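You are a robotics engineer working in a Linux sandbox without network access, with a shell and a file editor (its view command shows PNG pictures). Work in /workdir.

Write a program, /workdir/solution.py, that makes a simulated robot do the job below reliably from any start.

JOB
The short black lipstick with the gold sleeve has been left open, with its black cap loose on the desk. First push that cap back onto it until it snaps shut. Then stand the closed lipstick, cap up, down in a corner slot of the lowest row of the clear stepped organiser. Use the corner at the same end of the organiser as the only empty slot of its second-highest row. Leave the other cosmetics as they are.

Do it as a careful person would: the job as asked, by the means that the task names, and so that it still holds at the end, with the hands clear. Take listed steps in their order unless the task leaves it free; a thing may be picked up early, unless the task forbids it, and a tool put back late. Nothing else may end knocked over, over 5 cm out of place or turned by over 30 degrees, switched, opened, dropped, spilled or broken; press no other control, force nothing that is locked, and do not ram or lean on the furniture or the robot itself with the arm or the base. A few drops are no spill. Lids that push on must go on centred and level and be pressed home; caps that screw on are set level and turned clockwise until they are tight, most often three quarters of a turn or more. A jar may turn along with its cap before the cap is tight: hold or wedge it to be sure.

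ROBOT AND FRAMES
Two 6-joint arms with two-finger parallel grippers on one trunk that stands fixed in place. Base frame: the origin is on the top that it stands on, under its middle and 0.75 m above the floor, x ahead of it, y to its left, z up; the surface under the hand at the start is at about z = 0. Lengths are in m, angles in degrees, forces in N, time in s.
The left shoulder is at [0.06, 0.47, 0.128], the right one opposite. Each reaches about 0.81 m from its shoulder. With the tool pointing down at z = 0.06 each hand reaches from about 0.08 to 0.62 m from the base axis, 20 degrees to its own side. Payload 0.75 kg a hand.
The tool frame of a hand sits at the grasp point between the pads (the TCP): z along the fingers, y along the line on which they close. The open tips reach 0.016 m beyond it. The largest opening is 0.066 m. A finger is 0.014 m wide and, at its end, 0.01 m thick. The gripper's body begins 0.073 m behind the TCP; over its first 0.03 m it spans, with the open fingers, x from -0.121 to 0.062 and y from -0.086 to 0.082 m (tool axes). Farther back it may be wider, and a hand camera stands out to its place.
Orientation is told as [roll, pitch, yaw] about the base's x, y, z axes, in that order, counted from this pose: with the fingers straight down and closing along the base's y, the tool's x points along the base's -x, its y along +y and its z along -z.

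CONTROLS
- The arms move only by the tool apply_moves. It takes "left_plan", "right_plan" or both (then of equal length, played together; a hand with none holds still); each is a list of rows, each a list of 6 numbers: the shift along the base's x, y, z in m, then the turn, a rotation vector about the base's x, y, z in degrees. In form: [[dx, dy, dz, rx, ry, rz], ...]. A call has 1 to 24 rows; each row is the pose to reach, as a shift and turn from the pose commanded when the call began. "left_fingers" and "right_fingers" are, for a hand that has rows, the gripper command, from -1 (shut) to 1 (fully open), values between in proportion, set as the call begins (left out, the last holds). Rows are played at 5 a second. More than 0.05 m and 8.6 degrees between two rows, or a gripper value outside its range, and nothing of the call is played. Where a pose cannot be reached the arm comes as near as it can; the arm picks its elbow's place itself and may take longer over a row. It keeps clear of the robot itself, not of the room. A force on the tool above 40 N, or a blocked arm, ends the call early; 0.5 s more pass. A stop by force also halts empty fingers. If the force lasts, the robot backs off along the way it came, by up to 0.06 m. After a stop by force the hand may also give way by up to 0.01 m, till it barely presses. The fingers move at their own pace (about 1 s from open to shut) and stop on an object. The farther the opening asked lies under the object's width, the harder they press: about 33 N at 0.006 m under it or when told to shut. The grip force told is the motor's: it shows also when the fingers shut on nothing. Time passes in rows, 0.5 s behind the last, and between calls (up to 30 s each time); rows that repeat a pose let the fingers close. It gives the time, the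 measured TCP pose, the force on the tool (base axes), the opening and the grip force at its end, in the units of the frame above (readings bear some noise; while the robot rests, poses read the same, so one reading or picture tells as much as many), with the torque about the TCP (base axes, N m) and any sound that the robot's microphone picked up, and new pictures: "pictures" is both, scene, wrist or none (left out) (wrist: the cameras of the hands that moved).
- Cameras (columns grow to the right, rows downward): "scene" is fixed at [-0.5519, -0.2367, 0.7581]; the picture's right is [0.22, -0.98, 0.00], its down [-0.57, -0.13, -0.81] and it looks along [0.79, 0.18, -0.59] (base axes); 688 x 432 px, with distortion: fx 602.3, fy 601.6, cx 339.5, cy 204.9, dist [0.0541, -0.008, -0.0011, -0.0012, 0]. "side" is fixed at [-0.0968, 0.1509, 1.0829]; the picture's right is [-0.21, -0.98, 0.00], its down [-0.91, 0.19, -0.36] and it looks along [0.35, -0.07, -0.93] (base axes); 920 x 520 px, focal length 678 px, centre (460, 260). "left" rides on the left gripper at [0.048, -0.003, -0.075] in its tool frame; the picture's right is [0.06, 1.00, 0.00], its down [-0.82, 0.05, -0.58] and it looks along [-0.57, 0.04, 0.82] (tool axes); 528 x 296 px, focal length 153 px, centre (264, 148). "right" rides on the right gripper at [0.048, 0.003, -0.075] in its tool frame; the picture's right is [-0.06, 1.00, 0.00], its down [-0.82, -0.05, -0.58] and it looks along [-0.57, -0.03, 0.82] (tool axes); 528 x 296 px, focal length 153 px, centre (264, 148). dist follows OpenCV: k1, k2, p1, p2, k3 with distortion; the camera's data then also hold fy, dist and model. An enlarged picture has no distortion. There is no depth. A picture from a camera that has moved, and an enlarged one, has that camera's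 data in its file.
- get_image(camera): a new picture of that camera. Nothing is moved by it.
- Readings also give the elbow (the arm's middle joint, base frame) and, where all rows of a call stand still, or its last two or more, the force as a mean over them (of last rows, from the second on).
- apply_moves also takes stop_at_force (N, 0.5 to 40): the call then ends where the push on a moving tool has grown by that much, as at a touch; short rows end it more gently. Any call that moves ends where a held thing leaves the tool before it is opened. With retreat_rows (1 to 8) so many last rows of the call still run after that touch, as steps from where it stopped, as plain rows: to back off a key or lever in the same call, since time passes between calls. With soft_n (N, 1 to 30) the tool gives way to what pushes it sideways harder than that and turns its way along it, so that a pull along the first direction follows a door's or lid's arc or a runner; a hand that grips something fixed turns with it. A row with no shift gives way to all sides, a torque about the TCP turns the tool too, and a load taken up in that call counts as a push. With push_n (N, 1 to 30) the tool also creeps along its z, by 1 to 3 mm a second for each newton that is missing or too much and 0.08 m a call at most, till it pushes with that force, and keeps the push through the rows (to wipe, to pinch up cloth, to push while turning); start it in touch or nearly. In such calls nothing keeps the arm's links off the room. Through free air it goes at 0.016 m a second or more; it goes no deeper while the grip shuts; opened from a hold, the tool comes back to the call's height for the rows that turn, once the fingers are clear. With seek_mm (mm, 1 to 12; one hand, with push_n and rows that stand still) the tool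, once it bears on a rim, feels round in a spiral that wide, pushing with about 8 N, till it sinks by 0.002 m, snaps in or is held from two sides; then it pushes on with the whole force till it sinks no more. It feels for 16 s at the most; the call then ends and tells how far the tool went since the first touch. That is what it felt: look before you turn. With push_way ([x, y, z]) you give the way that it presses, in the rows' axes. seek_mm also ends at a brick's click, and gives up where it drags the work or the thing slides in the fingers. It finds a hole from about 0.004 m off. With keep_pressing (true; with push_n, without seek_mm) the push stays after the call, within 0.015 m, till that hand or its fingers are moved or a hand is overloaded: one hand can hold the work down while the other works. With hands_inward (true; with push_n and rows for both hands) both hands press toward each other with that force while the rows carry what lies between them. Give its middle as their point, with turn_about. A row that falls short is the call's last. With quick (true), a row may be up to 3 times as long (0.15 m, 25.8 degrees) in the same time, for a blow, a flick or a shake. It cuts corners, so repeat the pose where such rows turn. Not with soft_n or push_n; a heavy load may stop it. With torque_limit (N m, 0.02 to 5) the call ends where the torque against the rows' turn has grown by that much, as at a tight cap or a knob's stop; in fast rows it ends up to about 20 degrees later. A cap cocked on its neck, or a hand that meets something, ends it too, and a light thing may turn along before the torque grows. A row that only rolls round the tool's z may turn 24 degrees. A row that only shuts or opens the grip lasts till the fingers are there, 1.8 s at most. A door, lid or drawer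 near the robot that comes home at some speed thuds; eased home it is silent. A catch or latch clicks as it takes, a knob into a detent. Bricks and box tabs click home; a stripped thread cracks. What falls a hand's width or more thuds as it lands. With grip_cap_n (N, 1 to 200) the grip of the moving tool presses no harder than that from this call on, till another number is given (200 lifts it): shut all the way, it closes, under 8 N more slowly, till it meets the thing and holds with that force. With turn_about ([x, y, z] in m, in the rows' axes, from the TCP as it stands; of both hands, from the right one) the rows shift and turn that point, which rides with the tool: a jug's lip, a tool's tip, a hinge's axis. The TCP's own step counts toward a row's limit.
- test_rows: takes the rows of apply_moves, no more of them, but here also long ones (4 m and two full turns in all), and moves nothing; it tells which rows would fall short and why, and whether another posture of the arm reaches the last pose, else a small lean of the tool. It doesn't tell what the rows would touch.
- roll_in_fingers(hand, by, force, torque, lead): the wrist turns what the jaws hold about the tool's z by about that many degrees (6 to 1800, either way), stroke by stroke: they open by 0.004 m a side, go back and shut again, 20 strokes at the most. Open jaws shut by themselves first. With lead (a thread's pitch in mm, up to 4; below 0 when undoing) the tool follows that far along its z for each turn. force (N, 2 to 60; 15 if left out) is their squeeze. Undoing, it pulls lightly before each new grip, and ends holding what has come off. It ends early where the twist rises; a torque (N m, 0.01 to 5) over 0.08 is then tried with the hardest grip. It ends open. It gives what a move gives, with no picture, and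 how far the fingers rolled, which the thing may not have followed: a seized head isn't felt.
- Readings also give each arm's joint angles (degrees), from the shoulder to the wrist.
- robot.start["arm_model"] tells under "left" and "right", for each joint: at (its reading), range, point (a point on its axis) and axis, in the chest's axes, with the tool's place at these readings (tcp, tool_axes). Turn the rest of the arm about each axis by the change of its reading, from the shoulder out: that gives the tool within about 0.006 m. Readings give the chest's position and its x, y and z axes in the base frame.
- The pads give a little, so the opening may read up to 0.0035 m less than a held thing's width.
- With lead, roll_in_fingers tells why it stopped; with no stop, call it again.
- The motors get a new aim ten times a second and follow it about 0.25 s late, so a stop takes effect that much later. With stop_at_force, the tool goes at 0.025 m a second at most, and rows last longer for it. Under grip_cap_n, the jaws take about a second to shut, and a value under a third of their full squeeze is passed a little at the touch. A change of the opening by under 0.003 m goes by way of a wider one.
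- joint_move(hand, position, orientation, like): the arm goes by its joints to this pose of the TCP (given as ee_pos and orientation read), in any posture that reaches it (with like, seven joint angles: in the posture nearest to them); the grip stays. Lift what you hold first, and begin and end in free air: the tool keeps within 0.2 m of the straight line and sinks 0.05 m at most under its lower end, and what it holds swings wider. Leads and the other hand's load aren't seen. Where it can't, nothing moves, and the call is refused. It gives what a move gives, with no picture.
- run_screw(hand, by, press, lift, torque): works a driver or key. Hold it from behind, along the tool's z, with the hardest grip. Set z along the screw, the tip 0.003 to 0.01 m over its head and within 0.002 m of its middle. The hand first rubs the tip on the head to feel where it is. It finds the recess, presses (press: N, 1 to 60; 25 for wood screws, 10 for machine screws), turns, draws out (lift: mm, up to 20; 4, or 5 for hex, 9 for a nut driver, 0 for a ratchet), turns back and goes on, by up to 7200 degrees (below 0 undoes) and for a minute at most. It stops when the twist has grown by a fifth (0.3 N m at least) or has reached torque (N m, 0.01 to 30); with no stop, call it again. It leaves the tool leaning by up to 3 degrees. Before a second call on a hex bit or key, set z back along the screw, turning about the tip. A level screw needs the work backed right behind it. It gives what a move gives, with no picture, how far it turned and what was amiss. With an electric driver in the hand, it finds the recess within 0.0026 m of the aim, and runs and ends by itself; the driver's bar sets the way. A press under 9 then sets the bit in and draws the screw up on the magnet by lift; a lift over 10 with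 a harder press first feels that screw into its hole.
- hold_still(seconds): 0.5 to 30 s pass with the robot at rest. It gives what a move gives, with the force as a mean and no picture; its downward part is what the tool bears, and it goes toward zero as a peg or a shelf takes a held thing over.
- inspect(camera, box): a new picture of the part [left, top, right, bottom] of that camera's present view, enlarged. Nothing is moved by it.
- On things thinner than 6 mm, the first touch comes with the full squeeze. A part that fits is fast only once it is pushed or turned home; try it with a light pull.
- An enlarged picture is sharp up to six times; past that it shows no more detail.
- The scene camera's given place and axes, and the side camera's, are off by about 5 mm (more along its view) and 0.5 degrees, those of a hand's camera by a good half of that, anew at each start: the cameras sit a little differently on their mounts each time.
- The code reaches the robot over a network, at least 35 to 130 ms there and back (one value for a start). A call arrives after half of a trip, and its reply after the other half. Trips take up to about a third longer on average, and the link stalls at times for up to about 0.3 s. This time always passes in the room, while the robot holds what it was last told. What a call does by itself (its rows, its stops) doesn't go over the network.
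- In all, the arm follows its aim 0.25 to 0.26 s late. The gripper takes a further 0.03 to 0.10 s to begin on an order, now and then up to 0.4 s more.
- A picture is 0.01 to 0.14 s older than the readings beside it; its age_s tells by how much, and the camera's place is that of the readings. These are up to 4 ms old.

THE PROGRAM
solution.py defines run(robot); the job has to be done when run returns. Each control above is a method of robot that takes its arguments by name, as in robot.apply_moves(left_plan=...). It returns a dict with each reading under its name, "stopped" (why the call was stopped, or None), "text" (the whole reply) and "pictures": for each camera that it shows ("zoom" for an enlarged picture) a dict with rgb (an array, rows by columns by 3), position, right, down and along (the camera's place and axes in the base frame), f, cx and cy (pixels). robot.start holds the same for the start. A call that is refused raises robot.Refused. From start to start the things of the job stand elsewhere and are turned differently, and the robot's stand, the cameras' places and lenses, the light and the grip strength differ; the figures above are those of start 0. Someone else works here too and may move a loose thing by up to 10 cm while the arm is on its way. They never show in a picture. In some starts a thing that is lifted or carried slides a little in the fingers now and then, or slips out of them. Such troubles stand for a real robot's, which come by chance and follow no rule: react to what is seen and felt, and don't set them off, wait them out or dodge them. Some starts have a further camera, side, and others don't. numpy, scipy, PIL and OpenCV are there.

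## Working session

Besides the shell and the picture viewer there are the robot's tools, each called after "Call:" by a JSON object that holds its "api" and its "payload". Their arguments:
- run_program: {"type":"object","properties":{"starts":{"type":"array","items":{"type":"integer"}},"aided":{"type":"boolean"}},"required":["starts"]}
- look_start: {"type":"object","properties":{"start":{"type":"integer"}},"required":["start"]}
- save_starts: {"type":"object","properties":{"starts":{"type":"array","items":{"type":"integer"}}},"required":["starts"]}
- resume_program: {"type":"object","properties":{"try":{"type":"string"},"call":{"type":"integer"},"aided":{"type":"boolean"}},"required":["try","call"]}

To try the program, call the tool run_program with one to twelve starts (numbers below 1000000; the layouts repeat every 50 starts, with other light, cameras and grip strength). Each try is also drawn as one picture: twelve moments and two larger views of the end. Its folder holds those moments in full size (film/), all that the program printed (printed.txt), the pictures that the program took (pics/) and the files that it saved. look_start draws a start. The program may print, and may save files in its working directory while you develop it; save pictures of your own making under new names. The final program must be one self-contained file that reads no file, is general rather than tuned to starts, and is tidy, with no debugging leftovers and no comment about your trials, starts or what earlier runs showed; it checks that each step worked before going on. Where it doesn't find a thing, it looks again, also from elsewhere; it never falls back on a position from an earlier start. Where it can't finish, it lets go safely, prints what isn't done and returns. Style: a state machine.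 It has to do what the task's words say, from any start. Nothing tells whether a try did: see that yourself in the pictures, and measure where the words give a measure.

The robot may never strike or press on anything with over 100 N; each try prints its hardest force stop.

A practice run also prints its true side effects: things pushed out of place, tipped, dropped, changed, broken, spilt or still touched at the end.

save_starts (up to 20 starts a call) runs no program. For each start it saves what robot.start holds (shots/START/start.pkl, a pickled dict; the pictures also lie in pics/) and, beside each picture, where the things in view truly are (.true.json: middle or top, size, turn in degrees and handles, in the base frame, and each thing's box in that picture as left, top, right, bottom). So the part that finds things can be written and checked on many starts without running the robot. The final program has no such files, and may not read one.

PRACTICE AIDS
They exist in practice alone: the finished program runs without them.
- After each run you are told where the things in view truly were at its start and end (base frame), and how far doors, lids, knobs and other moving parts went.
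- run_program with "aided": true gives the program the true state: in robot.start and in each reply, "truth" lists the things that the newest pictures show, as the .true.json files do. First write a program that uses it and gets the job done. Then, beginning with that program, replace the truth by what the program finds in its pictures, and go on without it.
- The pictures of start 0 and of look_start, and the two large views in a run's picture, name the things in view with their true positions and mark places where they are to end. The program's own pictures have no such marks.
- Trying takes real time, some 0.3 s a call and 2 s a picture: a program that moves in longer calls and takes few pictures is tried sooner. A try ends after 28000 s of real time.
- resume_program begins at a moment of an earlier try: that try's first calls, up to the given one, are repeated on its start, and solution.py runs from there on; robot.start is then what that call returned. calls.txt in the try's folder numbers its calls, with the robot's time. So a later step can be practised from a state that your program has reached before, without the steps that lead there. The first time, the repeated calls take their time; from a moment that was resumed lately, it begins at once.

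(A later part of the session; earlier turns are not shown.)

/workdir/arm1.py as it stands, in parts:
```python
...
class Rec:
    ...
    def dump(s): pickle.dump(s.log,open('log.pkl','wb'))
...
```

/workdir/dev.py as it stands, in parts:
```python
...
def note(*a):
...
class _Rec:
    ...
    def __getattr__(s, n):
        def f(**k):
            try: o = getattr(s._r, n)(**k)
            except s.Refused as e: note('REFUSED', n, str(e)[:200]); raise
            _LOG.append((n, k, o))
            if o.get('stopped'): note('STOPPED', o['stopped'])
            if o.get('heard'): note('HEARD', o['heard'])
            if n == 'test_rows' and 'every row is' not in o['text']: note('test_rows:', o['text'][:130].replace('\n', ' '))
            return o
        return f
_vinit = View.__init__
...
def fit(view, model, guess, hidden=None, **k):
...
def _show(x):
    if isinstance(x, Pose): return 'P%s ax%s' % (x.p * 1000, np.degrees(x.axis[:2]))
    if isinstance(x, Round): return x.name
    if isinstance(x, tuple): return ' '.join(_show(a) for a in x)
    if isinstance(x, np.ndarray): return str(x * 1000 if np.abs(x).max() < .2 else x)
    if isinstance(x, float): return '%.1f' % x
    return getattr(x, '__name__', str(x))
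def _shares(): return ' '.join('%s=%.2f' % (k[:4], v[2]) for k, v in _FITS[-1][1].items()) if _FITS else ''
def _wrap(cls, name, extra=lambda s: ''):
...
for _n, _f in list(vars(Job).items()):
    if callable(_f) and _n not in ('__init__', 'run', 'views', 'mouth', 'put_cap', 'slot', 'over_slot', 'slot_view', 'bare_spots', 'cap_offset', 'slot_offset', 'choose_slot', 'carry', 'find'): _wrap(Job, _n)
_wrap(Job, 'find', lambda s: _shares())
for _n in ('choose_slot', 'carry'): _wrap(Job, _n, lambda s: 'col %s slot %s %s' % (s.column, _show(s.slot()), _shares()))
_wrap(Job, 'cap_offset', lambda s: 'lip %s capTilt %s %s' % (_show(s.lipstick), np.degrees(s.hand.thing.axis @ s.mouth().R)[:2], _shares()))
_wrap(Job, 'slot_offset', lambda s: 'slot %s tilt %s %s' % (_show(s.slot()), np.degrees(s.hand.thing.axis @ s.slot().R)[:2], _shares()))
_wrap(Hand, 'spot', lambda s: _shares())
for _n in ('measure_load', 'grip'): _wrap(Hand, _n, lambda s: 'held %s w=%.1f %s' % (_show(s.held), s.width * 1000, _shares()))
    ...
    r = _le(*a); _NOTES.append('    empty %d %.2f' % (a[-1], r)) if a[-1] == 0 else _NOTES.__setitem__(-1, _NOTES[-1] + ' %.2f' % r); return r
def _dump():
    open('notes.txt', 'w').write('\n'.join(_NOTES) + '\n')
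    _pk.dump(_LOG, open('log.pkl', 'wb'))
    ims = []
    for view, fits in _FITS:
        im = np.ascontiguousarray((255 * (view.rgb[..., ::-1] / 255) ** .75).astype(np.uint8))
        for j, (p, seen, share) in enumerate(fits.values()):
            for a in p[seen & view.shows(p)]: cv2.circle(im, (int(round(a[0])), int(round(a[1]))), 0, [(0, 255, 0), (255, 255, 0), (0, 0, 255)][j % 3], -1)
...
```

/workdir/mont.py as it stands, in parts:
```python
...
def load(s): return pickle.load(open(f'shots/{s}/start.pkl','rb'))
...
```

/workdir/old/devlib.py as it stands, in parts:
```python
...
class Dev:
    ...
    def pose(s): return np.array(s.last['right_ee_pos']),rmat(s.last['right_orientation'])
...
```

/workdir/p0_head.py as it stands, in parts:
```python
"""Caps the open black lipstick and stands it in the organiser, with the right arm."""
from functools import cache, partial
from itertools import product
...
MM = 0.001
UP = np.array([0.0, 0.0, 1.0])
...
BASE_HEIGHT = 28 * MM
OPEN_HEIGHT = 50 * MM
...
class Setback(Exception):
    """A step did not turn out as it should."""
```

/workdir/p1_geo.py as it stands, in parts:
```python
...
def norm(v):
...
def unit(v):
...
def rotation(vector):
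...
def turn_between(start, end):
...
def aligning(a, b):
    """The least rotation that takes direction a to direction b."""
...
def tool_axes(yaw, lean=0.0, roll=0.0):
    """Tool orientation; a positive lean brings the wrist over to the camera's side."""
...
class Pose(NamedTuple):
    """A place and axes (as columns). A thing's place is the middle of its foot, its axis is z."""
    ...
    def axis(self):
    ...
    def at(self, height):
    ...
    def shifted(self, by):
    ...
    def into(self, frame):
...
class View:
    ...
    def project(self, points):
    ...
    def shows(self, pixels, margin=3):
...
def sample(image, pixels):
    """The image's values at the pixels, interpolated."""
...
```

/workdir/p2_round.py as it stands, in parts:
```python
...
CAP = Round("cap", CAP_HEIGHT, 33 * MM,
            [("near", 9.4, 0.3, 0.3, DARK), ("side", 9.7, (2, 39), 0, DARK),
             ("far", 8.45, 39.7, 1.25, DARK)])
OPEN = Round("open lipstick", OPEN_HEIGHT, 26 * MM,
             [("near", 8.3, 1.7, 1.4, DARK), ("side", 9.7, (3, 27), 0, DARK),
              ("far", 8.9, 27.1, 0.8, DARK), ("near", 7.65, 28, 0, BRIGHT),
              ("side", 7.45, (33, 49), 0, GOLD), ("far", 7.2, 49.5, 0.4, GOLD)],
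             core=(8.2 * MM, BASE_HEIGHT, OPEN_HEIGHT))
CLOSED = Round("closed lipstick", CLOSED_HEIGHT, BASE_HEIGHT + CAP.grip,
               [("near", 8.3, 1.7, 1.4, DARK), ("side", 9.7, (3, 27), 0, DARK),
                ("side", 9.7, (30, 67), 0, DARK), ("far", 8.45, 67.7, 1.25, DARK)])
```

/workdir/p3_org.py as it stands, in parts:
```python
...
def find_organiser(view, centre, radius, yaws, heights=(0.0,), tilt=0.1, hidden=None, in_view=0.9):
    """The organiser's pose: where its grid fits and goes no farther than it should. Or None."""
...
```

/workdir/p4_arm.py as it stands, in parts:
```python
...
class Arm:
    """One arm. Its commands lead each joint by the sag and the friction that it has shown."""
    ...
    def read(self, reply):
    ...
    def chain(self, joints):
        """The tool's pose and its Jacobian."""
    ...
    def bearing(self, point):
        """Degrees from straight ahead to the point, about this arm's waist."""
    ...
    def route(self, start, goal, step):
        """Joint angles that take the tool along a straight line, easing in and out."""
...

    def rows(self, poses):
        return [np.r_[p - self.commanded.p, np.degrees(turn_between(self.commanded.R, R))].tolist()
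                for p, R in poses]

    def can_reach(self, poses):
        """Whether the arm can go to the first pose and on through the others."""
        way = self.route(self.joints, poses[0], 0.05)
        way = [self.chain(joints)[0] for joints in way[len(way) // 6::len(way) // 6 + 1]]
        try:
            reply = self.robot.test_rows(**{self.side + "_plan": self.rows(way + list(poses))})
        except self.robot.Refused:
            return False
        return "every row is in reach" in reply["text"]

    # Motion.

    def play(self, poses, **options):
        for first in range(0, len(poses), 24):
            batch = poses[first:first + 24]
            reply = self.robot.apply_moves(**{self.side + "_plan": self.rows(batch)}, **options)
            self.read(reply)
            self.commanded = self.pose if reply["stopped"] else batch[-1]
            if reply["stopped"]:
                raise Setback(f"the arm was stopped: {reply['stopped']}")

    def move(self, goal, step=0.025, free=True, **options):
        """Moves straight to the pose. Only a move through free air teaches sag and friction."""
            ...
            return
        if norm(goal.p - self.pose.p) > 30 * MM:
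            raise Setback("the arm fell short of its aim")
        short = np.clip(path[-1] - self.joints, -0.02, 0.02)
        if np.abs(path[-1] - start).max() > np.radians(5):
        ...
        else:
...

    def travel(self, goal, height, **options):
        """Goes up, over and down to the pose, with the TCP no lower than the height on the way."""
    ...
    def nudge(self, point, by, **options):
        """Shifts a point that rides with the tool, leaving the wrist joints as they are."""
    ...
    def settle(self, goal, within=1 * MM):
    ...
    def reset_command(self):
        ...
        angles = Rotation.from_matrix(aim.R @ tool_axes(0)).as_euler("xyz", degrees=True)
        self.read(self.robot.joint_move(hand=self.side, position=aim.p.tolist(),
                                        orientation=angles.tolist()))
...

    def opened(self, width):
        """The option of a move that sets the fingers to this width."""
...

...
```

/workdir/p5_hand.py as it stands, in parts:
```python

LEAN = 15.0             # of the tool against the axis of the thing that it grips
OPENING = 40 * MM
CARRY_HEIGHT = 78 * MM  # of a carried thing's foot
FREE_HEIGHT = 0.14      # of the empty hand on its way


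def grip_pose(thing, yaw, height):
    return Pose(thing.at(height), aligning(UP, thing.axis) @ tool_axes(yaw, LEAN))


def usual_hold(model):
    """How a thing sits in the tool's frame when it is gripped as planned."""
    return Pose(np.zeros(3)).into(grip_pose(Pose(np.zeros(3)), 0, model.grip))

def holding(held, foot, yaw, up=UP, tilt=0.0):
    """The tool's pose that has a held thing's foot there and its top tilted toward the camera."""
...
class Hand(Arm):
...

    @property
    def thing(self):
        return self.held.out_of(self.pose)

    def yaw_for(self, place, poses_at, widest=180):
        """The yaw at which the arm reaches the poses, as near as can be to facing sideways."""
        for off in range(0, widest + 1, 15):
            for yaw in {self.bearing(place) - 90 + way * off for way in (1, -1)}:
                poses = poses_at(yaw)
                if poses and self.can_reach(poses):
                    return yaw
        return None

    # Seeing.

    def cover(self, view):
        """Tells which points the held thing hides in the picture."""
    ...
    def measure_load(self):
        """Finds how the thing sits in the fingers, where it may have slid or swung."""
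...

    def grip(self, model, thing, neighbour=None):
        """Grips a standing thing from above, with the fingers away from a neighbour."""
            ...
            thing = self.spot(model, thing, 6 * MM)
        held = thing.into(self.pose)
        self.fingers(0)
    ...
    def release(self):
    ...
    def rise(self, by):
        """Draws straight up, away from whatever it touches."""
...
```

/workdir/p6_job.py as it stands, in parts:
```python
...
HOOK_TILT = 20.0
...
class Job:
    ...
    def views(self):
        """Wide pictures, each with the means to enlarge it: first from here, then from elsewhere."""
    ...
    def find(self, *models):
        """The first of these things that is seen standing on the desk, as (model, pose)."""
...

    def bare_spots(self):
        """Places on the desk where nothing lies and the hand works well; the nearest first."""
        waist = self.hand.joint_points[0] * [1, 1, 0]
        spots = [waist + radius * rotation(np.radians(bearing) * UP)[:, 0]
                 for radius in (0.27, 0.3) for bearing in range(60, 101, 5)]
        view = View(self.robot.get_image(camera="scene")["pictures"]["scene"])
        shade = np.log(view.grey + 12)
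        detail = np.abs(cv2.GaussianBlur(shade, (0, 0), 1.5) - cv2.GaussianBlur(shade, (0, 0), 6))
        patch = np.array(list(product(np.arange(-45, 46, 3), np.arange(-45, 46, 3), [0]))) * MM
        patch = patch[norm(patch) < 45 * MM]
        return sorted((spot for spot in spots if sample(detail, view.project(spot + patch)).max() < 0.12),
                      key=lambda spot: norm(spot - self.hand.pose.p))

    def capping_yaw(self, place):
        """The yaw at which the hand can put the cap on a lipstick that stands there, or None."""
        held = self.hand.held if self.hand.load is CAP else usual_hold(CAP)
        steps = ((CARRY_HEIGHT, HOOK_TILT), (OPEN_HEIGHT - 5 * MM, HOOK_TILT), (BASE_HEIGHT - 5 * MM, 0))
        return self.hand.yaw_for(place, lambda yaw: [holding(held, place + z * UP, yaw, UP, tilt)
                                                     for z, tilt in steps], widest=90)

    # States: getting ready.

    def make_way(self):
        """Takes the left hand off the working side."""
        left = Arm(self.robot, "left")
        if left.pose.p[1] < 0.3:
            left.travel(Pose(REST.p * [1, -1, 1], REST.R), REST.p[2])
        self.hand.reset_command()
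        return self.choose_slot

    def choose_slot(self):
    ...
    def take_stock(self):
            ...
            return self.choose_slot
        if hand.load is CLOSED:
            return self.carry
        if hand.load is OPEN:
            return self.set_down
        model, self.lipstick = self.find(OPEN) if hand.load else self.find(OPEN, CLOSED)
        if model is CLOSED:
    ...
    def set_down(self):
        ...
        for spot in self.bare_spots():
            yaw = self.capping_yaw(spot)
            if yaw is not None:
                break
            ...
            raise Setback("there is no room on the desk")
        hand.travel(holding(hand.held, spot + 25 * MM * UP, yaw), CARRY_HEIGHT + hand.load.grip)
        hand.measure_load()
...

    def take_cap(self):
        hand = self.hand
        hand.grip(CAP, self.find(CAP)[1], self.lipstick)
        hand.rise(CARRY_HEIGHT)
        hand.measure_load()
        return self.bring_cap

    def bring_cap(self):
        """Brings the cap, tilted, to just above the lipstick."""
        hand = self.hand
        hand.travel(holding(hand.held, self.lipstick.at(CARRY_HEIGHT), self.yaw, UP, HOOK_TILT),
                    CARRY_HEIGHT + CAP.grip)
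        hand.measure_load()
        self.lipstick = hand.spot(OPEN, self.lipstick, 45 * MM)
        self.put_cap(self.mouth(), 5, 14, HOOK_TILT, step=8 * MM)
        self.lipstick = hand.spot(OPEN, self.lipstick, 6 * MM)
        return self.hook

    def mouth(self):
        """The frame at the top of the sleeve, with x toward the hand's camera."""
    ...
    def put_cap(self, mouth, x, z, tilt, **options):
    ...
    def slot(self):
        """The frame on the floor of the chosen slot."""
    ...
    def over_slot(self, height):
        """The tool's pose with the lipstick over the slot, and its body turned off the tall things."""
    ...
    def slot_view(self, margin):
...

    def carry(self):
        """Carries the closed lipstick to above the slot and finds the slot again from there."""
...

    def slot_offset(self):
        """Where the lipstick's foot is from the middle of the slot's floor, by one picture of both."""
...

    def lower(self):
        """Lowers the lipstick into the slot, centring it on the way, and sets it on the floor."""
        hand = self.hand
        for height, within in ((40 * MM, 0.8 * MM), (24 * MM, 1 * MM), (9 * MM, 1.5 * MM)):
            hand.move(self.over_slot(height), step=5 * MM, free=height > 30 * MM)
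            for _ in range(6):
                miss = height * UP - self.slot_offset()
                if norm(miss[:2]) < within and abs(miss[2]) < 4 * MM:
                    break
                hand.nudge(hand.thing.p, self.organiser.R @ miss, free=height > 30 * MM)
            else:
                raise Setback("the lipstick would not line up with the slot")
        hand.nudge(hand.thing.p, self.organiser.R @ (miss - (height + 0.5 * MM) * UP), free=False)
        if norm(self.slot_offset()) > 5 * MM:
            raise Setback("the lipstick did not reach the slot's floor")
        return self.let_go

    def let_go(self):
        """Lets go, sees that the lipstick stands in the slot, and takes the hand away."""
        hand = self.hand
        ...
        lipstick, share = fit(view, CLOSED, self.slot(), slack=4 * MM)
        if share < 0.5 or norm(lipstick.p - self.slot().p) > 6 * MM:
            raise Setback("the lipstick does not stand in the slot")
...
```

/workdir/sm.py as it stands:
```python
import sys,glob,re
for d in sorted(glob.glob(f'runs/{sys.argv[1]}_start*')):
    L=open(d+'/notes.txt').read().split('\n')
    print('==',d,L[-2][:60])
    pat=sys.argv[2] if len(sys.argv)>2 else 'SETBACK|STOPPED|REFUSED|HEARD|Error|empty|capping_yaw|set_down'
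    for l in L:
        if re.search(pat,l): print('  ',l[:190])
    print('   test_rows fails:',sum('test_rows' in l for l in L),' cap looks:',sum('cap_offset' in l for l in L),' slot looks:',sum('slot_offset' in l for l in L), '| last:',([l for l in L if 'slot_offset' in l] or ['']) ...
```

View /workdir/t.png

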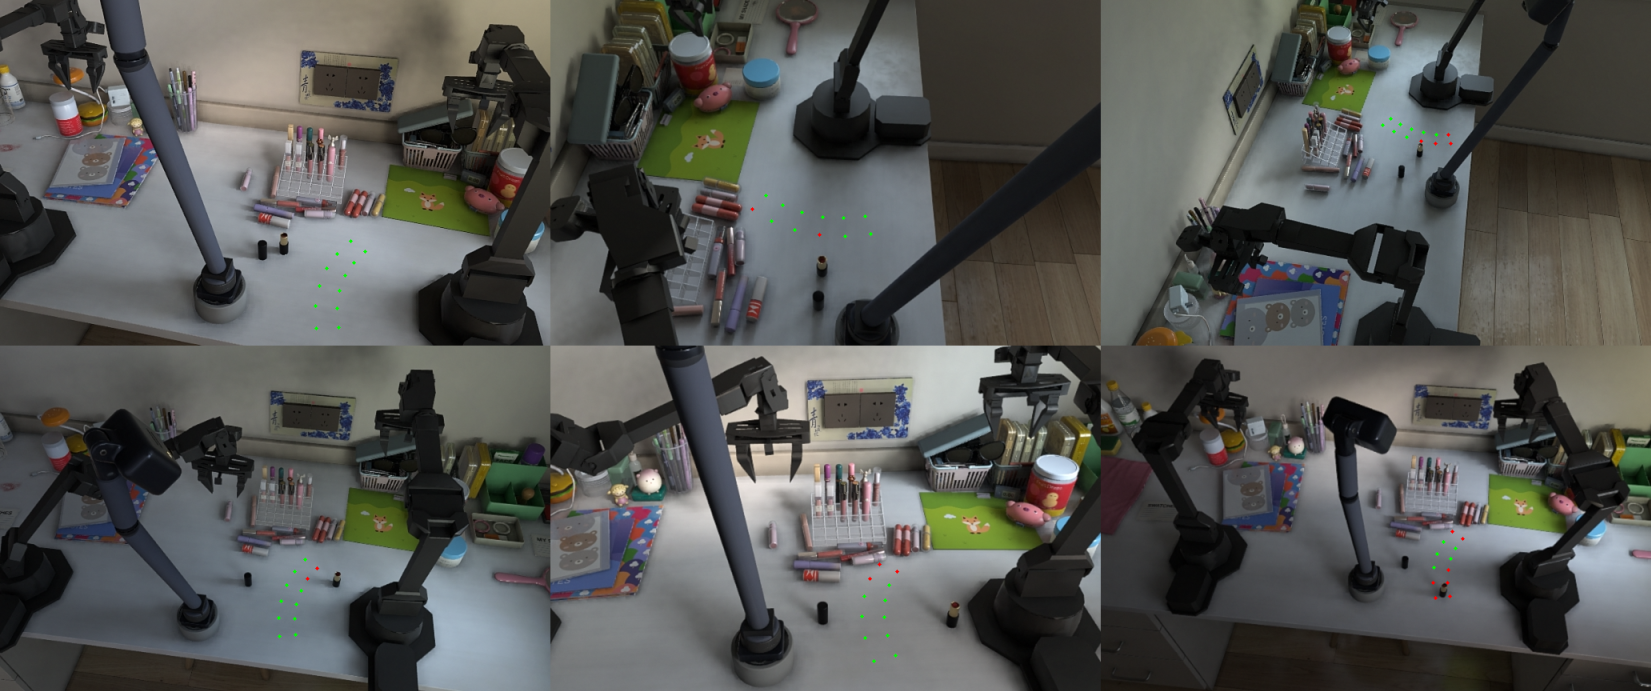

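```bash
cd /workdir; python3 - <<'E'
s=open('p4_arm.py').read()
a=s.index('    def rows('); b=s.index('    # Motion.')
s=s[:a]+'''    def rows(self, poses):
        """The poses as shifts and turns from the commanded one; the turns may pass half a turn."""
        rows, last = [], np.zeros(3)
        for p, R in poses:
            turn = turn_between(self.commanded.R, R)
            last = min(turn, turn - 2 * np.pi * unit(turn), key=lambda option: norm(option - last))
            rows.append(np.r_[p - self.commanded.p, np.degrees(last)].tolist())
        return rows

    def can_reach(self, poses, margin):
        """Whether the arm can go to the first pose and through the others, with room to all sides."""
        way = self.route(self.joints, poses[0], 0.05)
        way = [self.chain(joints)[0] for joints in way[len(way) // 6::len(way) // 6 + 1]]
        sides = margin * np.array([[1, 0, 0], [0, 1, 0], [-1, 0, 0], [0, -1, 0]])
        way += [pose.shifted(side) for pose in poses for side in sides]
        try:
            reply = self.robot.test_rows(**{self.side + "_plan": self.rows(way)})
        except self.robot.Refused:
            return False
        return "every row is in reach" in reply["text"]

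'''+s[b:]
s=s.replace('''            self.commanded = self.pose if reply["stopped"] else batch[-1]
            if reply["stopped"]:
                raise Setback(f"the arm was stopped: {reply['stopped']}")
''','''            if reply["stopped"] or "out of reach" in reply["text"]:
                self.commanded = self.pose
                raise Setback(f"the arm stopped short: {reply['stopped'] or 'out of reach'}")
            self.commanded = batch[-1]
''')
s=s.replace('''        if norm(goal.p - self.pose.p) > 30 * MM:
            raise Setback("the arm fell short of its aim")
''','')
a=s.index('        self.read(self.robot.joint_move('); b=s.index('    def opened(')
s=s[:a]+'''        with suppress(self.robot.Refused):
            self.read(self.robot.joint_move(hand=self.side, position=aim.p.tolist(),
                                            orientation=angles.tolist()))
            self.commanded = aim

'''+s[b:]
open('p4_arm.py','w').write(s)

s=open('p0_head.py').read()
s=s.replace('from functools import','from contextlib import suppress\nfrom functools import')
open('p0_head.py','w').write(s)

s=open('p5_hand.py').read()
s=s.replace('''LEAN = 15.0             # of the tool against the axis of the thing that it grips
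OPENING = 40 * MM
CARRY_HEIGHT = 78 * MM  # of a carried thing's foot
FREE_HEIGHT = 0.14      # of the empty hand on its way


def grip_pose(thing, yaw, height):
    return Pose(thing.at(height), aligning(UP, thing.axis) @ tool_axes(yaw, LEAN))
''','''LEAN = 15.0           # of the tool against the axis of the thing that it grips
OPENING = 40 * MM
TRAVEL_HEIGHT = 0.125  # of the TCP on its way over the desk
IN_SIGHT = np.array([35, 0, 105]) * MM  # in the tool's frame: seen well, past a held cap too


def grip_pose(thing, height, yaw, lean=LEAN):
    return Pose(thing.at(height), aligning(UP, thing.axis) @ tool_axes(yaw, lean))


def look_pose(point, axes):
    return Pose(point - axes @ IN_SIGHT, axes)
''')
s=s.replace("grip_pose(Pose(np.zeros(3)), 0, model.grip)","grip_pose(Pose(np.zeros(3)), model.grip, 0)")
a=s.index('    def yaw_for('); b=s.index('    # Seeing.')
s=s[:a]+'''    @property
    def holds_well(self):
        """Whether the thing sits so that it can be worked with."""
        lean = np.degrees(np.arctan2(-self.held.axis[0], -self.held.axis[2]))
        return 7 < lean < 30 and abs(self.held.p @ self.held.axis + self.load.grip) < 10 * MM

    def yaws(self, place, widest=180):
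        """Yaws for working at a place; first those that face sideways, where the arm is finest."""
        offs = sorted(range(-widest, widest + 1, 15), key=abs)
        return [self.bearing(place) - 90 - off for off in offs]

'''+s[b:]
a=s.index('    def grip('); b=s.index('        held = thing.into(self.pose)')
s=s[:a]+'''    def way_down(self, model, thing, yaw, lean):
        low = grip_pose(thing, model.grip, yaw, lean)
        return [look_pose(thing.at(model.height / 2), low.R), low.shifted(30 * MM * UP), low]

    def choose_grip(self, model, thing, neighbour):
        """Yaw and lean for a grip that is in reach and keeps the fingers off the neighbour."""
        gap = neighbour.p - thing.p if neighbour else UP
        for margin, lean, yaw in product((20 * MM, 8 * MM, 0), (LEAN, 25, 35), self.yaws(thing.p)):
            clear = norm(gap) > 60 * MM or abs(unit(gap) @ tool_axes(yaw)[:, 1]) < 0.6
            if clear and self.can_reach(self.way_down(model, thing, yaw, lean), margin):
                return yaw, lean
        raise Setback(f"the {model.name} is out of reach")

    def grip(self, model, thing, neighbour=None):
        """Grips a standing thing from above."""
        for _ in range(3):
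            yaw, lean = self.choose_grip(model, thing, neighbour)
            self.travel(self.way_down(model, thing, yaw, lean)[0], TRAVEL_HEIGHT, **self.opened(OPENING))
            thing = self.spot(model, thing, 45 * MM)
            if self.can_reach(self.way_down(model, thing, yaw, lean), 6 * MM):
                break
        for height, within in ((model.height + 25 * MM, 3 * MM), (model.grip, 1 * MM)):
            self.move(grip_pose(thing, height, yaw, lean), step=0.012)
            self.settle(grip_pose(thing, height, yaw, lean), within)
            thing = self.spot(model, thing, 8 * MM)
'''+s[b:]
open('p5_hand.py','w').write(s)

s=open('p6_job.py').read()
a=s.index('    def bare_spots('); b=s.index('    # States: getting ready.')
s=s[:a]+'''    def bare_spots(self):
        """Places where the hand works well and a picture shows nothing on the desk."""
        waist = self.hand.joint_points[0] * [1, 1, 0]
        spots = sorted((waist + radius * rotation(np.radians(bearing) * UP)[:, 0]
                        for radius in (0.25, 0.28) for bearing in range(60, 101, 8)),
                       key=lambda spot: norm(spot - self.hand.pose.p))
        patch = np.array(list(product(range(-44, 45, 2), range(-44, 45, 2), [0]))) * MM
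        patch = patch[norm(patch) < 45 * MM]
        for view, _ in self.views():
            shade = np.log(view.grey + 12)
            detail = np.abs(cv2.GaussianBlur(shade, (0, 0), 1.5) - cv2.GaussianBlur(shade, (0, 0), 4))
            for spot in spots:
                pixels = view.project(spot + patch)
                lit = sample(view.grey, pixels).min() > 0.7 * np.median(view.grey)
                if view.shows(pixels).all() and lit and sample(detail, pixels).max() < 0.06:
                    yield spot

    def first_yaw(self, place, held, steps):
        """A yaw at which the held thing can be brought over the place at these heights and tilts."""
        for yaw in self.hand.yaws(place, widest=90):
            if self.hand.can_reach([holding(held, place + z * UP, yaw, UP, tilt) for z, tilt in steps], 18 * MM):
                return yaw
        return None

    def capping_yaw(self, place):
        held = self.hand.held if self.hand.load is CAP else usual_hold(CAP)
        return self.first_yaw(place, held, ((0.1, 0), (OPEN_HEIGHT + 15 * MM, HOOK_TILT),
                                            (OPEN_HEIGHT, HOOK_TILT), (BASE_HEIGHT, 0)))

'''+s[b:]
s=s.replace('''        if hand.load is CLOSED:
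            return self.carry
        if hand.load is OPEN:
            return self.set_down
''','''        if hand.load is OPEN or hand.load and not hand.holds_well:
            return self.set_down
        if hand.load is CLOSED:
            return self.carry
''')
s=s.replace('''            yaw = self.capping_yaw(spot)
            if yaw is not None:''','''            yaw = self.first_yaw(spot, hand.held, ((0.08, 0), (0, 0)))
            if yaw is not None:''')
s=s.replace('''CARRY_HEIGHT + hand.load.grip)''','''0.08 + hand.load.grip)''')
a=s.index('    def take_cap('); b=s.index('    def mouth(')
s=s[:a]+'''    def take_cap(self):
        hand = self.hand
        hand.grip(CAP, self.find(CAP)[1], self.lipstick)
        hand.rise(80 * MM)
        hand.measure_load()
        return self.take_stock

    def bring_cap(self):
        """Brings the cap, tilted, to just above the lipstick."""
        hand = self.hand
        upright = holding(hand.held, self.lipstick.p, self.yaw).R
        hand.travel(look_pose(self.lipstick.at(OPEN_HEIGHT / 2), upright), TRAVEL_HEIGHT)
        hand.measure_load()
        self.lipstick = hand.spot(OPEN, self.lipstick, 45 * MM)
        self.put_cap(self.mouth(), 5, 16, HOOK_TILT, step=10 * MM)
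        self.lipstick = hand.spot(OPEN, self.lipstick, 10 * MM)
        return self.hook

'''+s[b:]
a=s.index('    def carry('); b=s.index('    def slot_offset(')
s=s[:a]+'''    def find_slot_again(self):
        """Finds the organiser anew after a longer move, which shifts what the arm reads."""
        view, known = self.slot_view(40 * MM), self.organiser
        found = find_organiser(view, known.p, 18 * MM, known.heading + np.arange(-6, 7, 3),
                               (-0.008, 0.0, 0.008), 5, self.hand.cover(view), 0.4)
        if found is None:
            self.column = None
            raise Setback("the organiser is not where it was")
        self.organiser = found
        return view

    def carry(self):
        """Carries the closed lipstick to above the slot."""
        hand = self.hand
        hand.travel(self.over_slot(65 * MM), TRAVEL_HEIGHT)
        hand.measure_load()
        self.find_slot_again()
        hand.move(self.over_slot(43 * MM), step=5 * MM)
        return self.lower

'''+s[b:]
a=s.index('    def lower('); b=s.index('        if share < 0.5 or norm(lipstick.p')
s=s[:a]+'''    def lower(self):
        """Lowers the lipstick into the slot, centring it on the way, and sets it on the floor."""
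        hand = self.hand
        for _ in range(14):
            offset = self.slot_offset()
            height, aside = offset[2], norm(offset[:2])
            if height < 2 * MM and aside < 3.5 * MM:
                return self.let_go
            down = 0 if aside > (1.3 if height > 25 * MM else 2) * MM else min(height + 0.5 * MM, 13 * MM)
            hand.nudge(hand.thing.p, -self.organiser.R @ np.r_[0.8 * offset[:2], down], free=height > 35 * MM)
        raise Setback("the lipstick would not go down into the slot")

    def let_go(self):
        """Lets go, sees that the lipstick stands in the slot, and takes the hand away."""
        hand = self.hand
        hand.release()
        hand.rise(45 * MM)
        lipstick, share = fit(self.find_slot_again(), CLOSED, self.slot(), slack=4 * MM)
'''+s[b:]
open('p6_job.py','w').write(s)

s=open('dev.py').read()
s=s.replace("'choose_slot', 'carry', 'find')","'choose_slot', 'find_slot_again', 'find', 'first_yaw')").replace("for _n in ('choose_slot', 'carry')","for _n in ('choose_slot', 'find_slot_again')")
s=s.replace("if n == 'test_rows' and 'every row is' not in o['text']: note('test_rows:', o['text'][:130].replace('\\n', ' '))\n            ","")
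s=s.replace("_wrap(Hand, 'spot',","_wrap(Hand, 'choose_grip')\n_wrap(Hand, 'spot',")
s=s.replace("def _dump():\n","""_MOVES = []
_mv = Arm.move
def _move(self, goal, step=0.025, free=True, **o):
    start, sag, fr = self.joints.copy(), self.sag.copy(), self.friction.copy(); path = self.route(start, goal, step)
    _mv(self, goal, step, free, **o)
    if self.side == 'right': _MOVES.append(dict(n=len(_LOG) - 1, start=start, path=path, sag=sag, fr=fr, end=self.joints.copy(), free=free))
Arm.move = _move
def _dump():
    _pk.dump(_MOVES, open('moves.pkl', 'wb'))
""")
s=s.replace("return getattr(x, '__name__', str(x))","return getattr(x, '__name__', str(x)[:20])")
open('dev.py','w').write(s)
E
sed -i "s/sum('test_rows' in l for l in L)/0/; s/'   test_rows fails:',0,//" sm.py; ./mk.sh dev.py
```

```text
(no output)
```

Call:
{"api": "run_program", "payload": {"starts": [23,24,3,22], "aided": true}}

```text
start 23: the program ran to its end; ended at 210 s after 283 calls; force stops 0; side effects: none; picture: runs/021_start23/film.png
truly, at the start (base frame, m): black lipstick middle [0.062, -0.328, 0.014], turned -97.0 degrees; front row sixth slot top [0.3, -0.23, 0.003], turned -89.0 degrees; beige square lip gloss wand middle [0.377, -0.1, 0.103], turned -90.0 degrees; square dusty pink lip gloss wand middle [0.351, -0.101, 0.079], turned -90.0 degrees; plum lip gloss wand middle [0.377, -0.122, 0.103], turned -90.0 degrees; square mauve-pink lip gloss wand middle [0.351, -0.126, 0.078], turned -90.0 degrees; dark teal lip gloss wand middle [0.377, -0.147, 0.103], turned -90.0 degrees; beige square lip gloss middle [0.377, -0.1, 0.074], turned -90.0 degrees; square dusty pink lip gloss middle [0.351, -0.101, 0.054], turned -90.0 degrees; black-capped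 rosewood lip gloss wand middle [0.351, -0.155, 0.078], turned -90.0 degrees; blush pink lip gloss middle [0.313, 0.0, 0.009], turned -86.0 degrees; plum lip gloss middle [0.377, -0.122, 0.075], turned -90.0 degrees; blush pink lip gloss wand middle [0.332, 0.002, 0.009], turned -86.0 degrees; square mauve-pink lip gloss middle [0.351, -0.126, 0.054], turned -90.0 degrees; slim nude lip gloss middle [0.314, -0.074, 0.007], turned -83.0 degrees; coral lip gloss wand middle [0.249, -0.094, 0.007], turned 4.0 degrees
truly, at the end (base frame, m): black lipstick middle [0.301, -0.23, 0.017], turned -15.0 degrees; front row sixth slot top [0.302, -0.23, 0.003], turned -89.0 degrees; brick-red lip gloss wand middle [0.379, -0.229, 0.095], turned -90.0 degrees; plastic sticker wallet middle [0.303, 0.425, 0.014], turned -72.0 degrees; small wire sunglasses middle [0.478, -0.431, 0.065], turned -90.0 degrees; purple exercise book middle [0.28, 0.392, 0.01], turned -85.0 degrees; canister lid middle [0.444, 0.568, 0.108], turned -30.0 degrees; black sunglasses middle [0.498, -0.481, 0.094], turned -98.0 degrees; yellow lip gloss wand middle [0.299, -0.332, 0.011], turned -102.0 degrees; yellow lip gloss middle [0.278, -0.328, 0.011], turned -102.0 degrees; green mouse mat middle [0.362, -0.463, 0.001], turned -93.0 degrees; colourful sticker magazine middle [0.301, 0.365, 0.006], turned -87.0 degrees; lower puzzle magazine middle [0.293, 0.369, 0.002], turned -87.0 degrees; pale pink flowered lip gloss wand middle [0.304, -0.31, 0.009], turned -101.0 degrees; pale pink flowered lip gloss middle [0.285, -0.306, 0.009], turned -101.0 degrees; sweet tub lid middle [0.401, -0.63, 0.109], turned -128.0 degrees
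truly, parts that move: powder compact lid turns from 0 (shut) to 100 (open) degrees: 0.1 at the start, 0.1 to 0.1 on the way, 0.1 at the end; powder compact catch slides from 0 (shut) to 2 (open) mm: -0 at the start, -0 to -0 on the way, -0 at the end; pale pink basket right handle turns from 0 (shut) to 104 (open) degrees: -0 at the start, -0 to -0 on the way, -0 at the end; black lipstick sleeve turns from 0 (shut) to 300 (open) degrees: -0 at the start, -0 to 2.5 on the way, 2.5 at the end; black lipstick bullet slides from 0 (shut) to 14 (open) mm: -0 at the start, -0 to 0.1 on the way, 0.1 at the end
Done: the lipstick is capped and stands in the corner slot.

start 24: the program ran to its end; ended at 106 s after 97 calls; force stops 0; side effects: none; picture: runs/021_start24/film.png
truly, at the start (base frame, m): black lipstick middle [0.088, -0.313, 0.014], turned 71.0 degrees; front row sixth slot top [0.35, -0.23, 0.003], turned -89.0 degrees; canister lid middle [0.494, 0.568, 0.108], turned -30.0 degrees; lamp head middle [0.55, 0.57, 0.153], turned to -0.1 degrees (shut -15.0, open 50.0); white charger cord middle [0.498, 0.517, 0.039]; plastic sticker wallet middle [0.353, 0.425, 0.014], turned -72.0 degrees; red and white canister middle [0.494, 0.568, 0.056], turned -30.0 degrees; white charger plug middle [0.572, 0.444, 0.087], turned -131.0 degrees; purple exercise book middle [0.33, 0.392, 0.01], turned -85.0 degrees; green mouse mat middle [0.412, -0.463, 0.001], turned -93.0 degrees; powder compact catch middle [0.378, -0.546, 0.01], slid to -0.0 (shut 0.0, open 0.002); colourful sticker magazine middle [0.351, 0.365, 0.006], turned -87.0 degrees; lamp neck middle [0.575, 0.589, 0.101], turned to -0.0 degrees (shut -25.0, open 40.0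); powder compact lid middle [0.4, -0.566, 0.025], turned to 0.1 degrees (shut 0.0, open 100.0); yellow lip gloss wand middle [0.349, -0.332, 0.011], turned -102.0 degrees; cream jar lid middle [0.298, -0.623, 0.05], turned -115.0 degrees
truly, at the end (base frame, m): black lipstick middle [0.35, -0.228, 0.017], turned 63.0 degrees; front row sixth slot top [0.351, -0.229, 0.003], turned -89.0 degrees; canister lid middle [0.494, 0.568, 0.108], turned -30.0 degrees; lamp head middle [0.55, 0.57, 0.153], turned to -0.1 degrees (shut -15.0, open 50.0); white charger cord middle [0.498, 0.517, 0.039]; plastic sticker wallet middle [0.353, 0.425, 0.014], turned -72.0 degrees; red and white canister middle [0.494, 0.568, 0.056], turned -30.0 degrees; white charger plug middle [0.572, 0.444, 0.087], turned -131.0 degrees; purple exercise book middle [0.33, 0.392, 0.01], turned -85.0 degrees; colourful sticker magazine middle [0.351, 0.365, 0.006], turned -87.0 degrees; lamp neck middle [0.575, 0.589, 0.101], turned to -0.0 degrees (shut -25.0, open 40.0); lower puzzle magazine middle [0.343, 0.369, 0.002], turned -87.0 degrees; clear jar lid middle [0.584, 0.447, 0.055], turned -90.0 degrees; yellow lamb figure middle [0.526, 0.374, 0.026], turned -55.0 degrees; clear green box lid middle [0.592, 0.384, 0.073], turned to -0.0 degrees (shut 0.0, open 115.0); yellow lip gloss middle [0.328, -0.328, 0.011], turned -102.0 degrees
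truly, parts that move: lamp head turns from -15 (shut) to 50 (open) degrees: -0.1 at the start, -0.1 to -0.1 on the way, -0.1 at the end; powder compact catch slides from 0 (shut) to 2 (open) mm: -0 at the start, -0 to -0 on the way, -0 at the end; lamp neck turns from -25 (shut) to 40 (open) degrees: -0 at the start, -0 to -0 on the way, -0 at the end; powder compact lid turns from 0 (shut) to 100 (open) degrees: 0.1 at the start, 0.1 to 0.1 on the way, 0.1 at the end; black lipstick sleeve turns from 0 (shut) to 300 (open) degrees: -0 at the start, -0 to 4.5 on the way, 3.6 at the end; black lipstick bullet slides from 0 (shut) to 14 (open) mm: -0 at the start, -0 to -0 on the way, -0 at the end; clear green box lid turns from 0 (shut) to 115 (open) degrees: -0 at the start, -0 to -0 on the way, -0 at the end
Done: the lipstick is capped and stands in the corner slot.

start 3: the program ran to its end; ended at 129 s after 99 calls; force stops 0; side effects: none; picture: runs/021_start3/film.png
truly, at the start (base frame, m): black lipstick middle [0.078, -0.111, 0.014], turned 53.0 degrees; front row sixth slot top [0.3, -0.18, 0.003], turned -89.0 degrees; square dusty pink lip gloss wand middle [0.351, -0.051, 0.079], turned -90.0 degrees; beige square lip gloss wand middle [0.377, -0.05, 0.103], turned -90.0 degrees; plum lip gloss wand middle [0.377, -0.072, 0.103], turned -90.0 degrees; square mauve-pink lip gloss wand middle [0.351, -0.076, 0.078], turned -90.0 degrees; dark teal lip gloss wand middle [0.377, -0.097, 0.103], turned -90.0 degrees; black-capped rosewood lip gloss wand middle [0.351, -0.105, 0.078], turned -90.0 degrees; beige square lip gloss middle [0.377, -0.05, 0.074], turned -90.0 degrees; square dusty pink lip gloss middle [0.351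, -0.051, 0.054], turned -90.0 degrees; pink rosette lip gloss wand middle [0.377, -0.124, 0.102], turned -90.0 degrees; plum lip gloss middle [0.377, -0.072, 0.075], turned -90.0 degrees; black-capped terracotta lip gloss wand middle [0.352, -0.131, 0.078], turned -90.0 degrees; square mauve-pink lip gloss middle [0.351, -0.076, 0.054], turned -90.0 degrees; dark teal lip gloss middle [0.377, -0.097, 0.075], turned -90.0 degrees; black-capped rosewood lip gloss middle [0.351, -0.105, 0.052], turned -90.0 degrees
truly, at the end (base frame, m): black lipstick middle [0.3, -0.179, 0.017], turned 29.0 degrees; front row sixth slot top [0.301, -0.18, 0.003], turned -89.0 degrees; sweet tub lid middle [0.401, -0.58, 0.109], turned -128.0 degrees; black sunglasses middle [0.498, -0.431, 0.094], turned -98.0 degrees; powder compact lid middle [0.35, -0.516, 0.025], turned to 0.1 degrees (shut 0.0, open 100.0); cream jar lid middle [0.248, -0.573, 0.05], turned -115.0 degrees; powder compact catch middle [0.328, -0.496, 0.01], slid to -0.0 (shut 0.0, open 0.002); plastic sticker wallet middle [0.303, 0.475, 0.014], turned -72.0 degrees; purple exercise book middle [0.28, 0.442, 0.01], turned -85.0 degrees; small wire sunglasses middle [0.478, -0.381, 0.065], turned -90.0 degrees; green mouse mat middle [0.362, -0.413, 0.001], turned -93.0 degrees; colourful sticker magazine middle [0.301, 0.415, 0.006], turned -87.0 degrees; lower puzzle magazine middle [0.293, 0.419, 0.002], turned -87.0 degrees; pink piglet powder compact middle [0.35, -0.516, 0.008], turned -132.0 degrees; mint pen cap middle [0.516, 0.321, 0.13], turned -59.0 degrees; green-capped pen cap middle [0.502, 0.292, 0.123], turned -59.0 degrees
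truly, parts that move: powder compact lid turns from 0 (shut) to 100 (open) degrees: 0.1 at the start, 0.1 to 0.1 on the way, 0.1 at the end; powder compact catch slides from 0 (shut) to 2 (open) mm: -0 at the start, -0 to -0 on the way, -0 at the end; black lipstick sleeve turns from 0 (shut) to 300 (open) degrees: -0 at the start, -0 to 3.9 on the way, 3.9 at the end; black lipstick bullet slides from 0 (shut) to 14 (open) mm: -0 at the start, -0 to 0.2 on the way, 0.2 at the end
Done: the lipstick is capped and stands in the corner slot.

start 22: the program ran to its end; ended at 102 s after 73 calls; force stops 0; side effects: none; picture: runs/021_start22/film.png
truly, at the start (base frame, m): black lipstick middle [0.161, -0.33, 0.014], turned -130.0 degrees; front row sixth slot top [0.35, -0.23, 0.003], turned -89.0 degrees; square dusty pink lip gloss wand middle [0.401, -0.101, 0.079], turned -90.0 degrees; beige square lip gloss wand middle [0.427, -0.1, 0.103], turned -90.0 degrees; square mauve-pink lip gloss wand middle [0.401, -0.127, 0.078], turned -90.0 degrees; plum lip gloss wand middle [0.427, -0.122, 0.103], turned -90.0 degrees; lilac lip gloss wand middle [0.268, -0.083, 0.009], turned -6.0 degrees; coral lip gloss wand middle [0.299, -0.094, 0.007], turned 4.0 degrees; blush pink lip gloss middle [0.363, 0.0, 0.009], turned -86.0 degrees; red and white lipstick middle [0.237, -0.081, 0.01], turned 174.0 degrees; square dusty pink lip gloss middle [0.401, -0.101, 0.054], turned -90.0 degrees; dark teal lip gloss wand middle [0.427, -0.147, 0.103], turned -90.0 degrees; black-capped rosewood lip gloss wand middle [0.401, -0.155, 0.078], turned -90.0 degrees; beige square lip gloss middle [0.427, -0.1, 0.074], turned -90.0 degrees; lilac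 lip gloss middle [0.266, -0.105, 0.008], turned -6.0 degrees; slim nude lip gloss middle [0.364, -0.074, 0.007], turned -83.0 degrees
truly, at the end (base frame, m): black lipstick middle [0.35, -0.23, 0.017], turned -116.0 degrees; front row sixth slot top [0.35, -0.23, 0.003], turned -89.0 degrees; plastic sticker wallet middle [0.353, 0.424, 0.014], turned -72.0 degrees; purple exercise book middle [0.33, 0.392, 0.01], turned -85.0 degrees; yellow lip gloss middle [0.328, -0.328, 0.011], turned -102.0 degrees; yellow lip gloss wand middle [0.349, -0.332, 0.011], turned -102.0 degrees; brick-red lip gloss wand middle [0.428, -0.23, 0.095], turned -90.0 degrees; colourful sticker magazine middle [0.351, 0.365, 0.006], turned -87.0 degrees; pale pink flowered lip gloss middle [0.335, -0.306, 0.009], turned -101.0 degrees; lower puzzle magazine middle [0.343, 0.369, 0.002], turned -87.0 degrees; pale pink flowered lip gloss wand middle [0.354, -0.31, 0.009], turned -101.0 degrees; black lipstick cap middle [0.35, -0.23, 0.052], turned -104.0 degrees; green mouse mat middle [0.412, -0.464, 0.001], turned -93.0 degrees; deep coral capsule lip gloss middle [0.315, -0.283, 0.008], turned -101.0 degrees; deep coral capsule lip gloss wand middle [0.345, -0.289, 0.008], turned -101.0 degrees; cream jar lid middle [0.298, -0.623, 0.05], turned -115.0 degrees
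truly, parts that move: powder compact lid turns from 0 (shut) to 100 (open) degrees: 0.1 at the start, 0.1 to 0.1 on the way, 0.1 at the end; pale pink basket right handle turns from 0 (shut) to 104 (open) degrees: -0 at the start, -0 to -0 on the way, -0 at the end; pale pink basket left handle turns from 0 (shut) to 104 (open) degrees: -0 at the start, -0 to -0 on the way, -0 at the end; lamp head turns from -15 (shut) to 50 (open) degrees: -0.1 at the start, -0.1 to -0.1 on the way, -0.1 at the end; black lipstick sleeve turns from 0 (shut) to 300 (open) degrees: -0 at the start, -0 to 0.4 on the way, 0.3 at the end; black lipstick bullet slides from 0 (shut) to 14 (open) mm: -0 at the start, -0 to -0 on the way, 0 at the end
Done: the lipstick is capped and stands in the corner slot.
```

```bash
cd /workdir; python3 sm.py 021 'SETBACK|STOPPED|REFUSED|HEARD|Error|capping_yaw|set_down|choose_grip' | cut -c1-170 | uniq -f 2
```

```text
== runs/021_start22 #73 t=102 let_go -> None 
   #14 t=19 capping_yaw -> -63.3 
   #17 t=19 choose_grip -> -9.8 15.0 
   #31 t=38 capping_yaw -> -33.2 
   #52 t=67 HEARD snap
 cap looks: 7  slot looks: 4 | last: #67 t=88 slot_offset -> [0.5 0.1 1.4] slot P[ 349.4 -238.   
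== runs/021_start23 #283 t=210 let_go -> None 
   #22 t=19 capping_yaw -> None 
   #189 t=19 choose_grip -> -105.8 15.0 
   #202 t=88 take_lipstick -> set_down 
   #216 t=124 set_down -> take_stock 
   #219 t=124 capping_yaw -> 3.0 
   #222 t=124 choose_grip -> -2.8 15.0 
   #237 t=144 capping_yaw -> 3.0 
   #258 t=173 HEARD snap
 cap looks: 7  slot looks: 5 | last: #277 t=196 slot_offset -> [0.2 0.7 0.9] slot P[ 299.4 -232.8
== runs/021_start24 #97 t=106 let_go -> None 
   #17 t=8 capping_yaw -> -87.1 
   #20 t=8 choose_grip -> -11.5 15.0 
   #34 t=28 capping_yaw -> -12.1 
   #59 t=62 HEARD snap
 cap looks: 9  slot looks: 10 | last: #91 t=92 slot_offset -> [-0.3  1.4  0.9] slot P[ 338.4 -231.
== runs/021_start3 #99 t=129 let_go -> None 
   #10 t=20 capping_yaw -> -2.5 
   #28 t=20 choose_grip -> 117.5 15.0 
   #49 t=51 capping_yaw -> 11.2 
   #71 t=90 HEARD snap
 cap looks: 7  slot looks: 6 | last: #93 t=115 slot_offset -> [0.1 1.  0.7] slot P[ 297.  -171.9 
```

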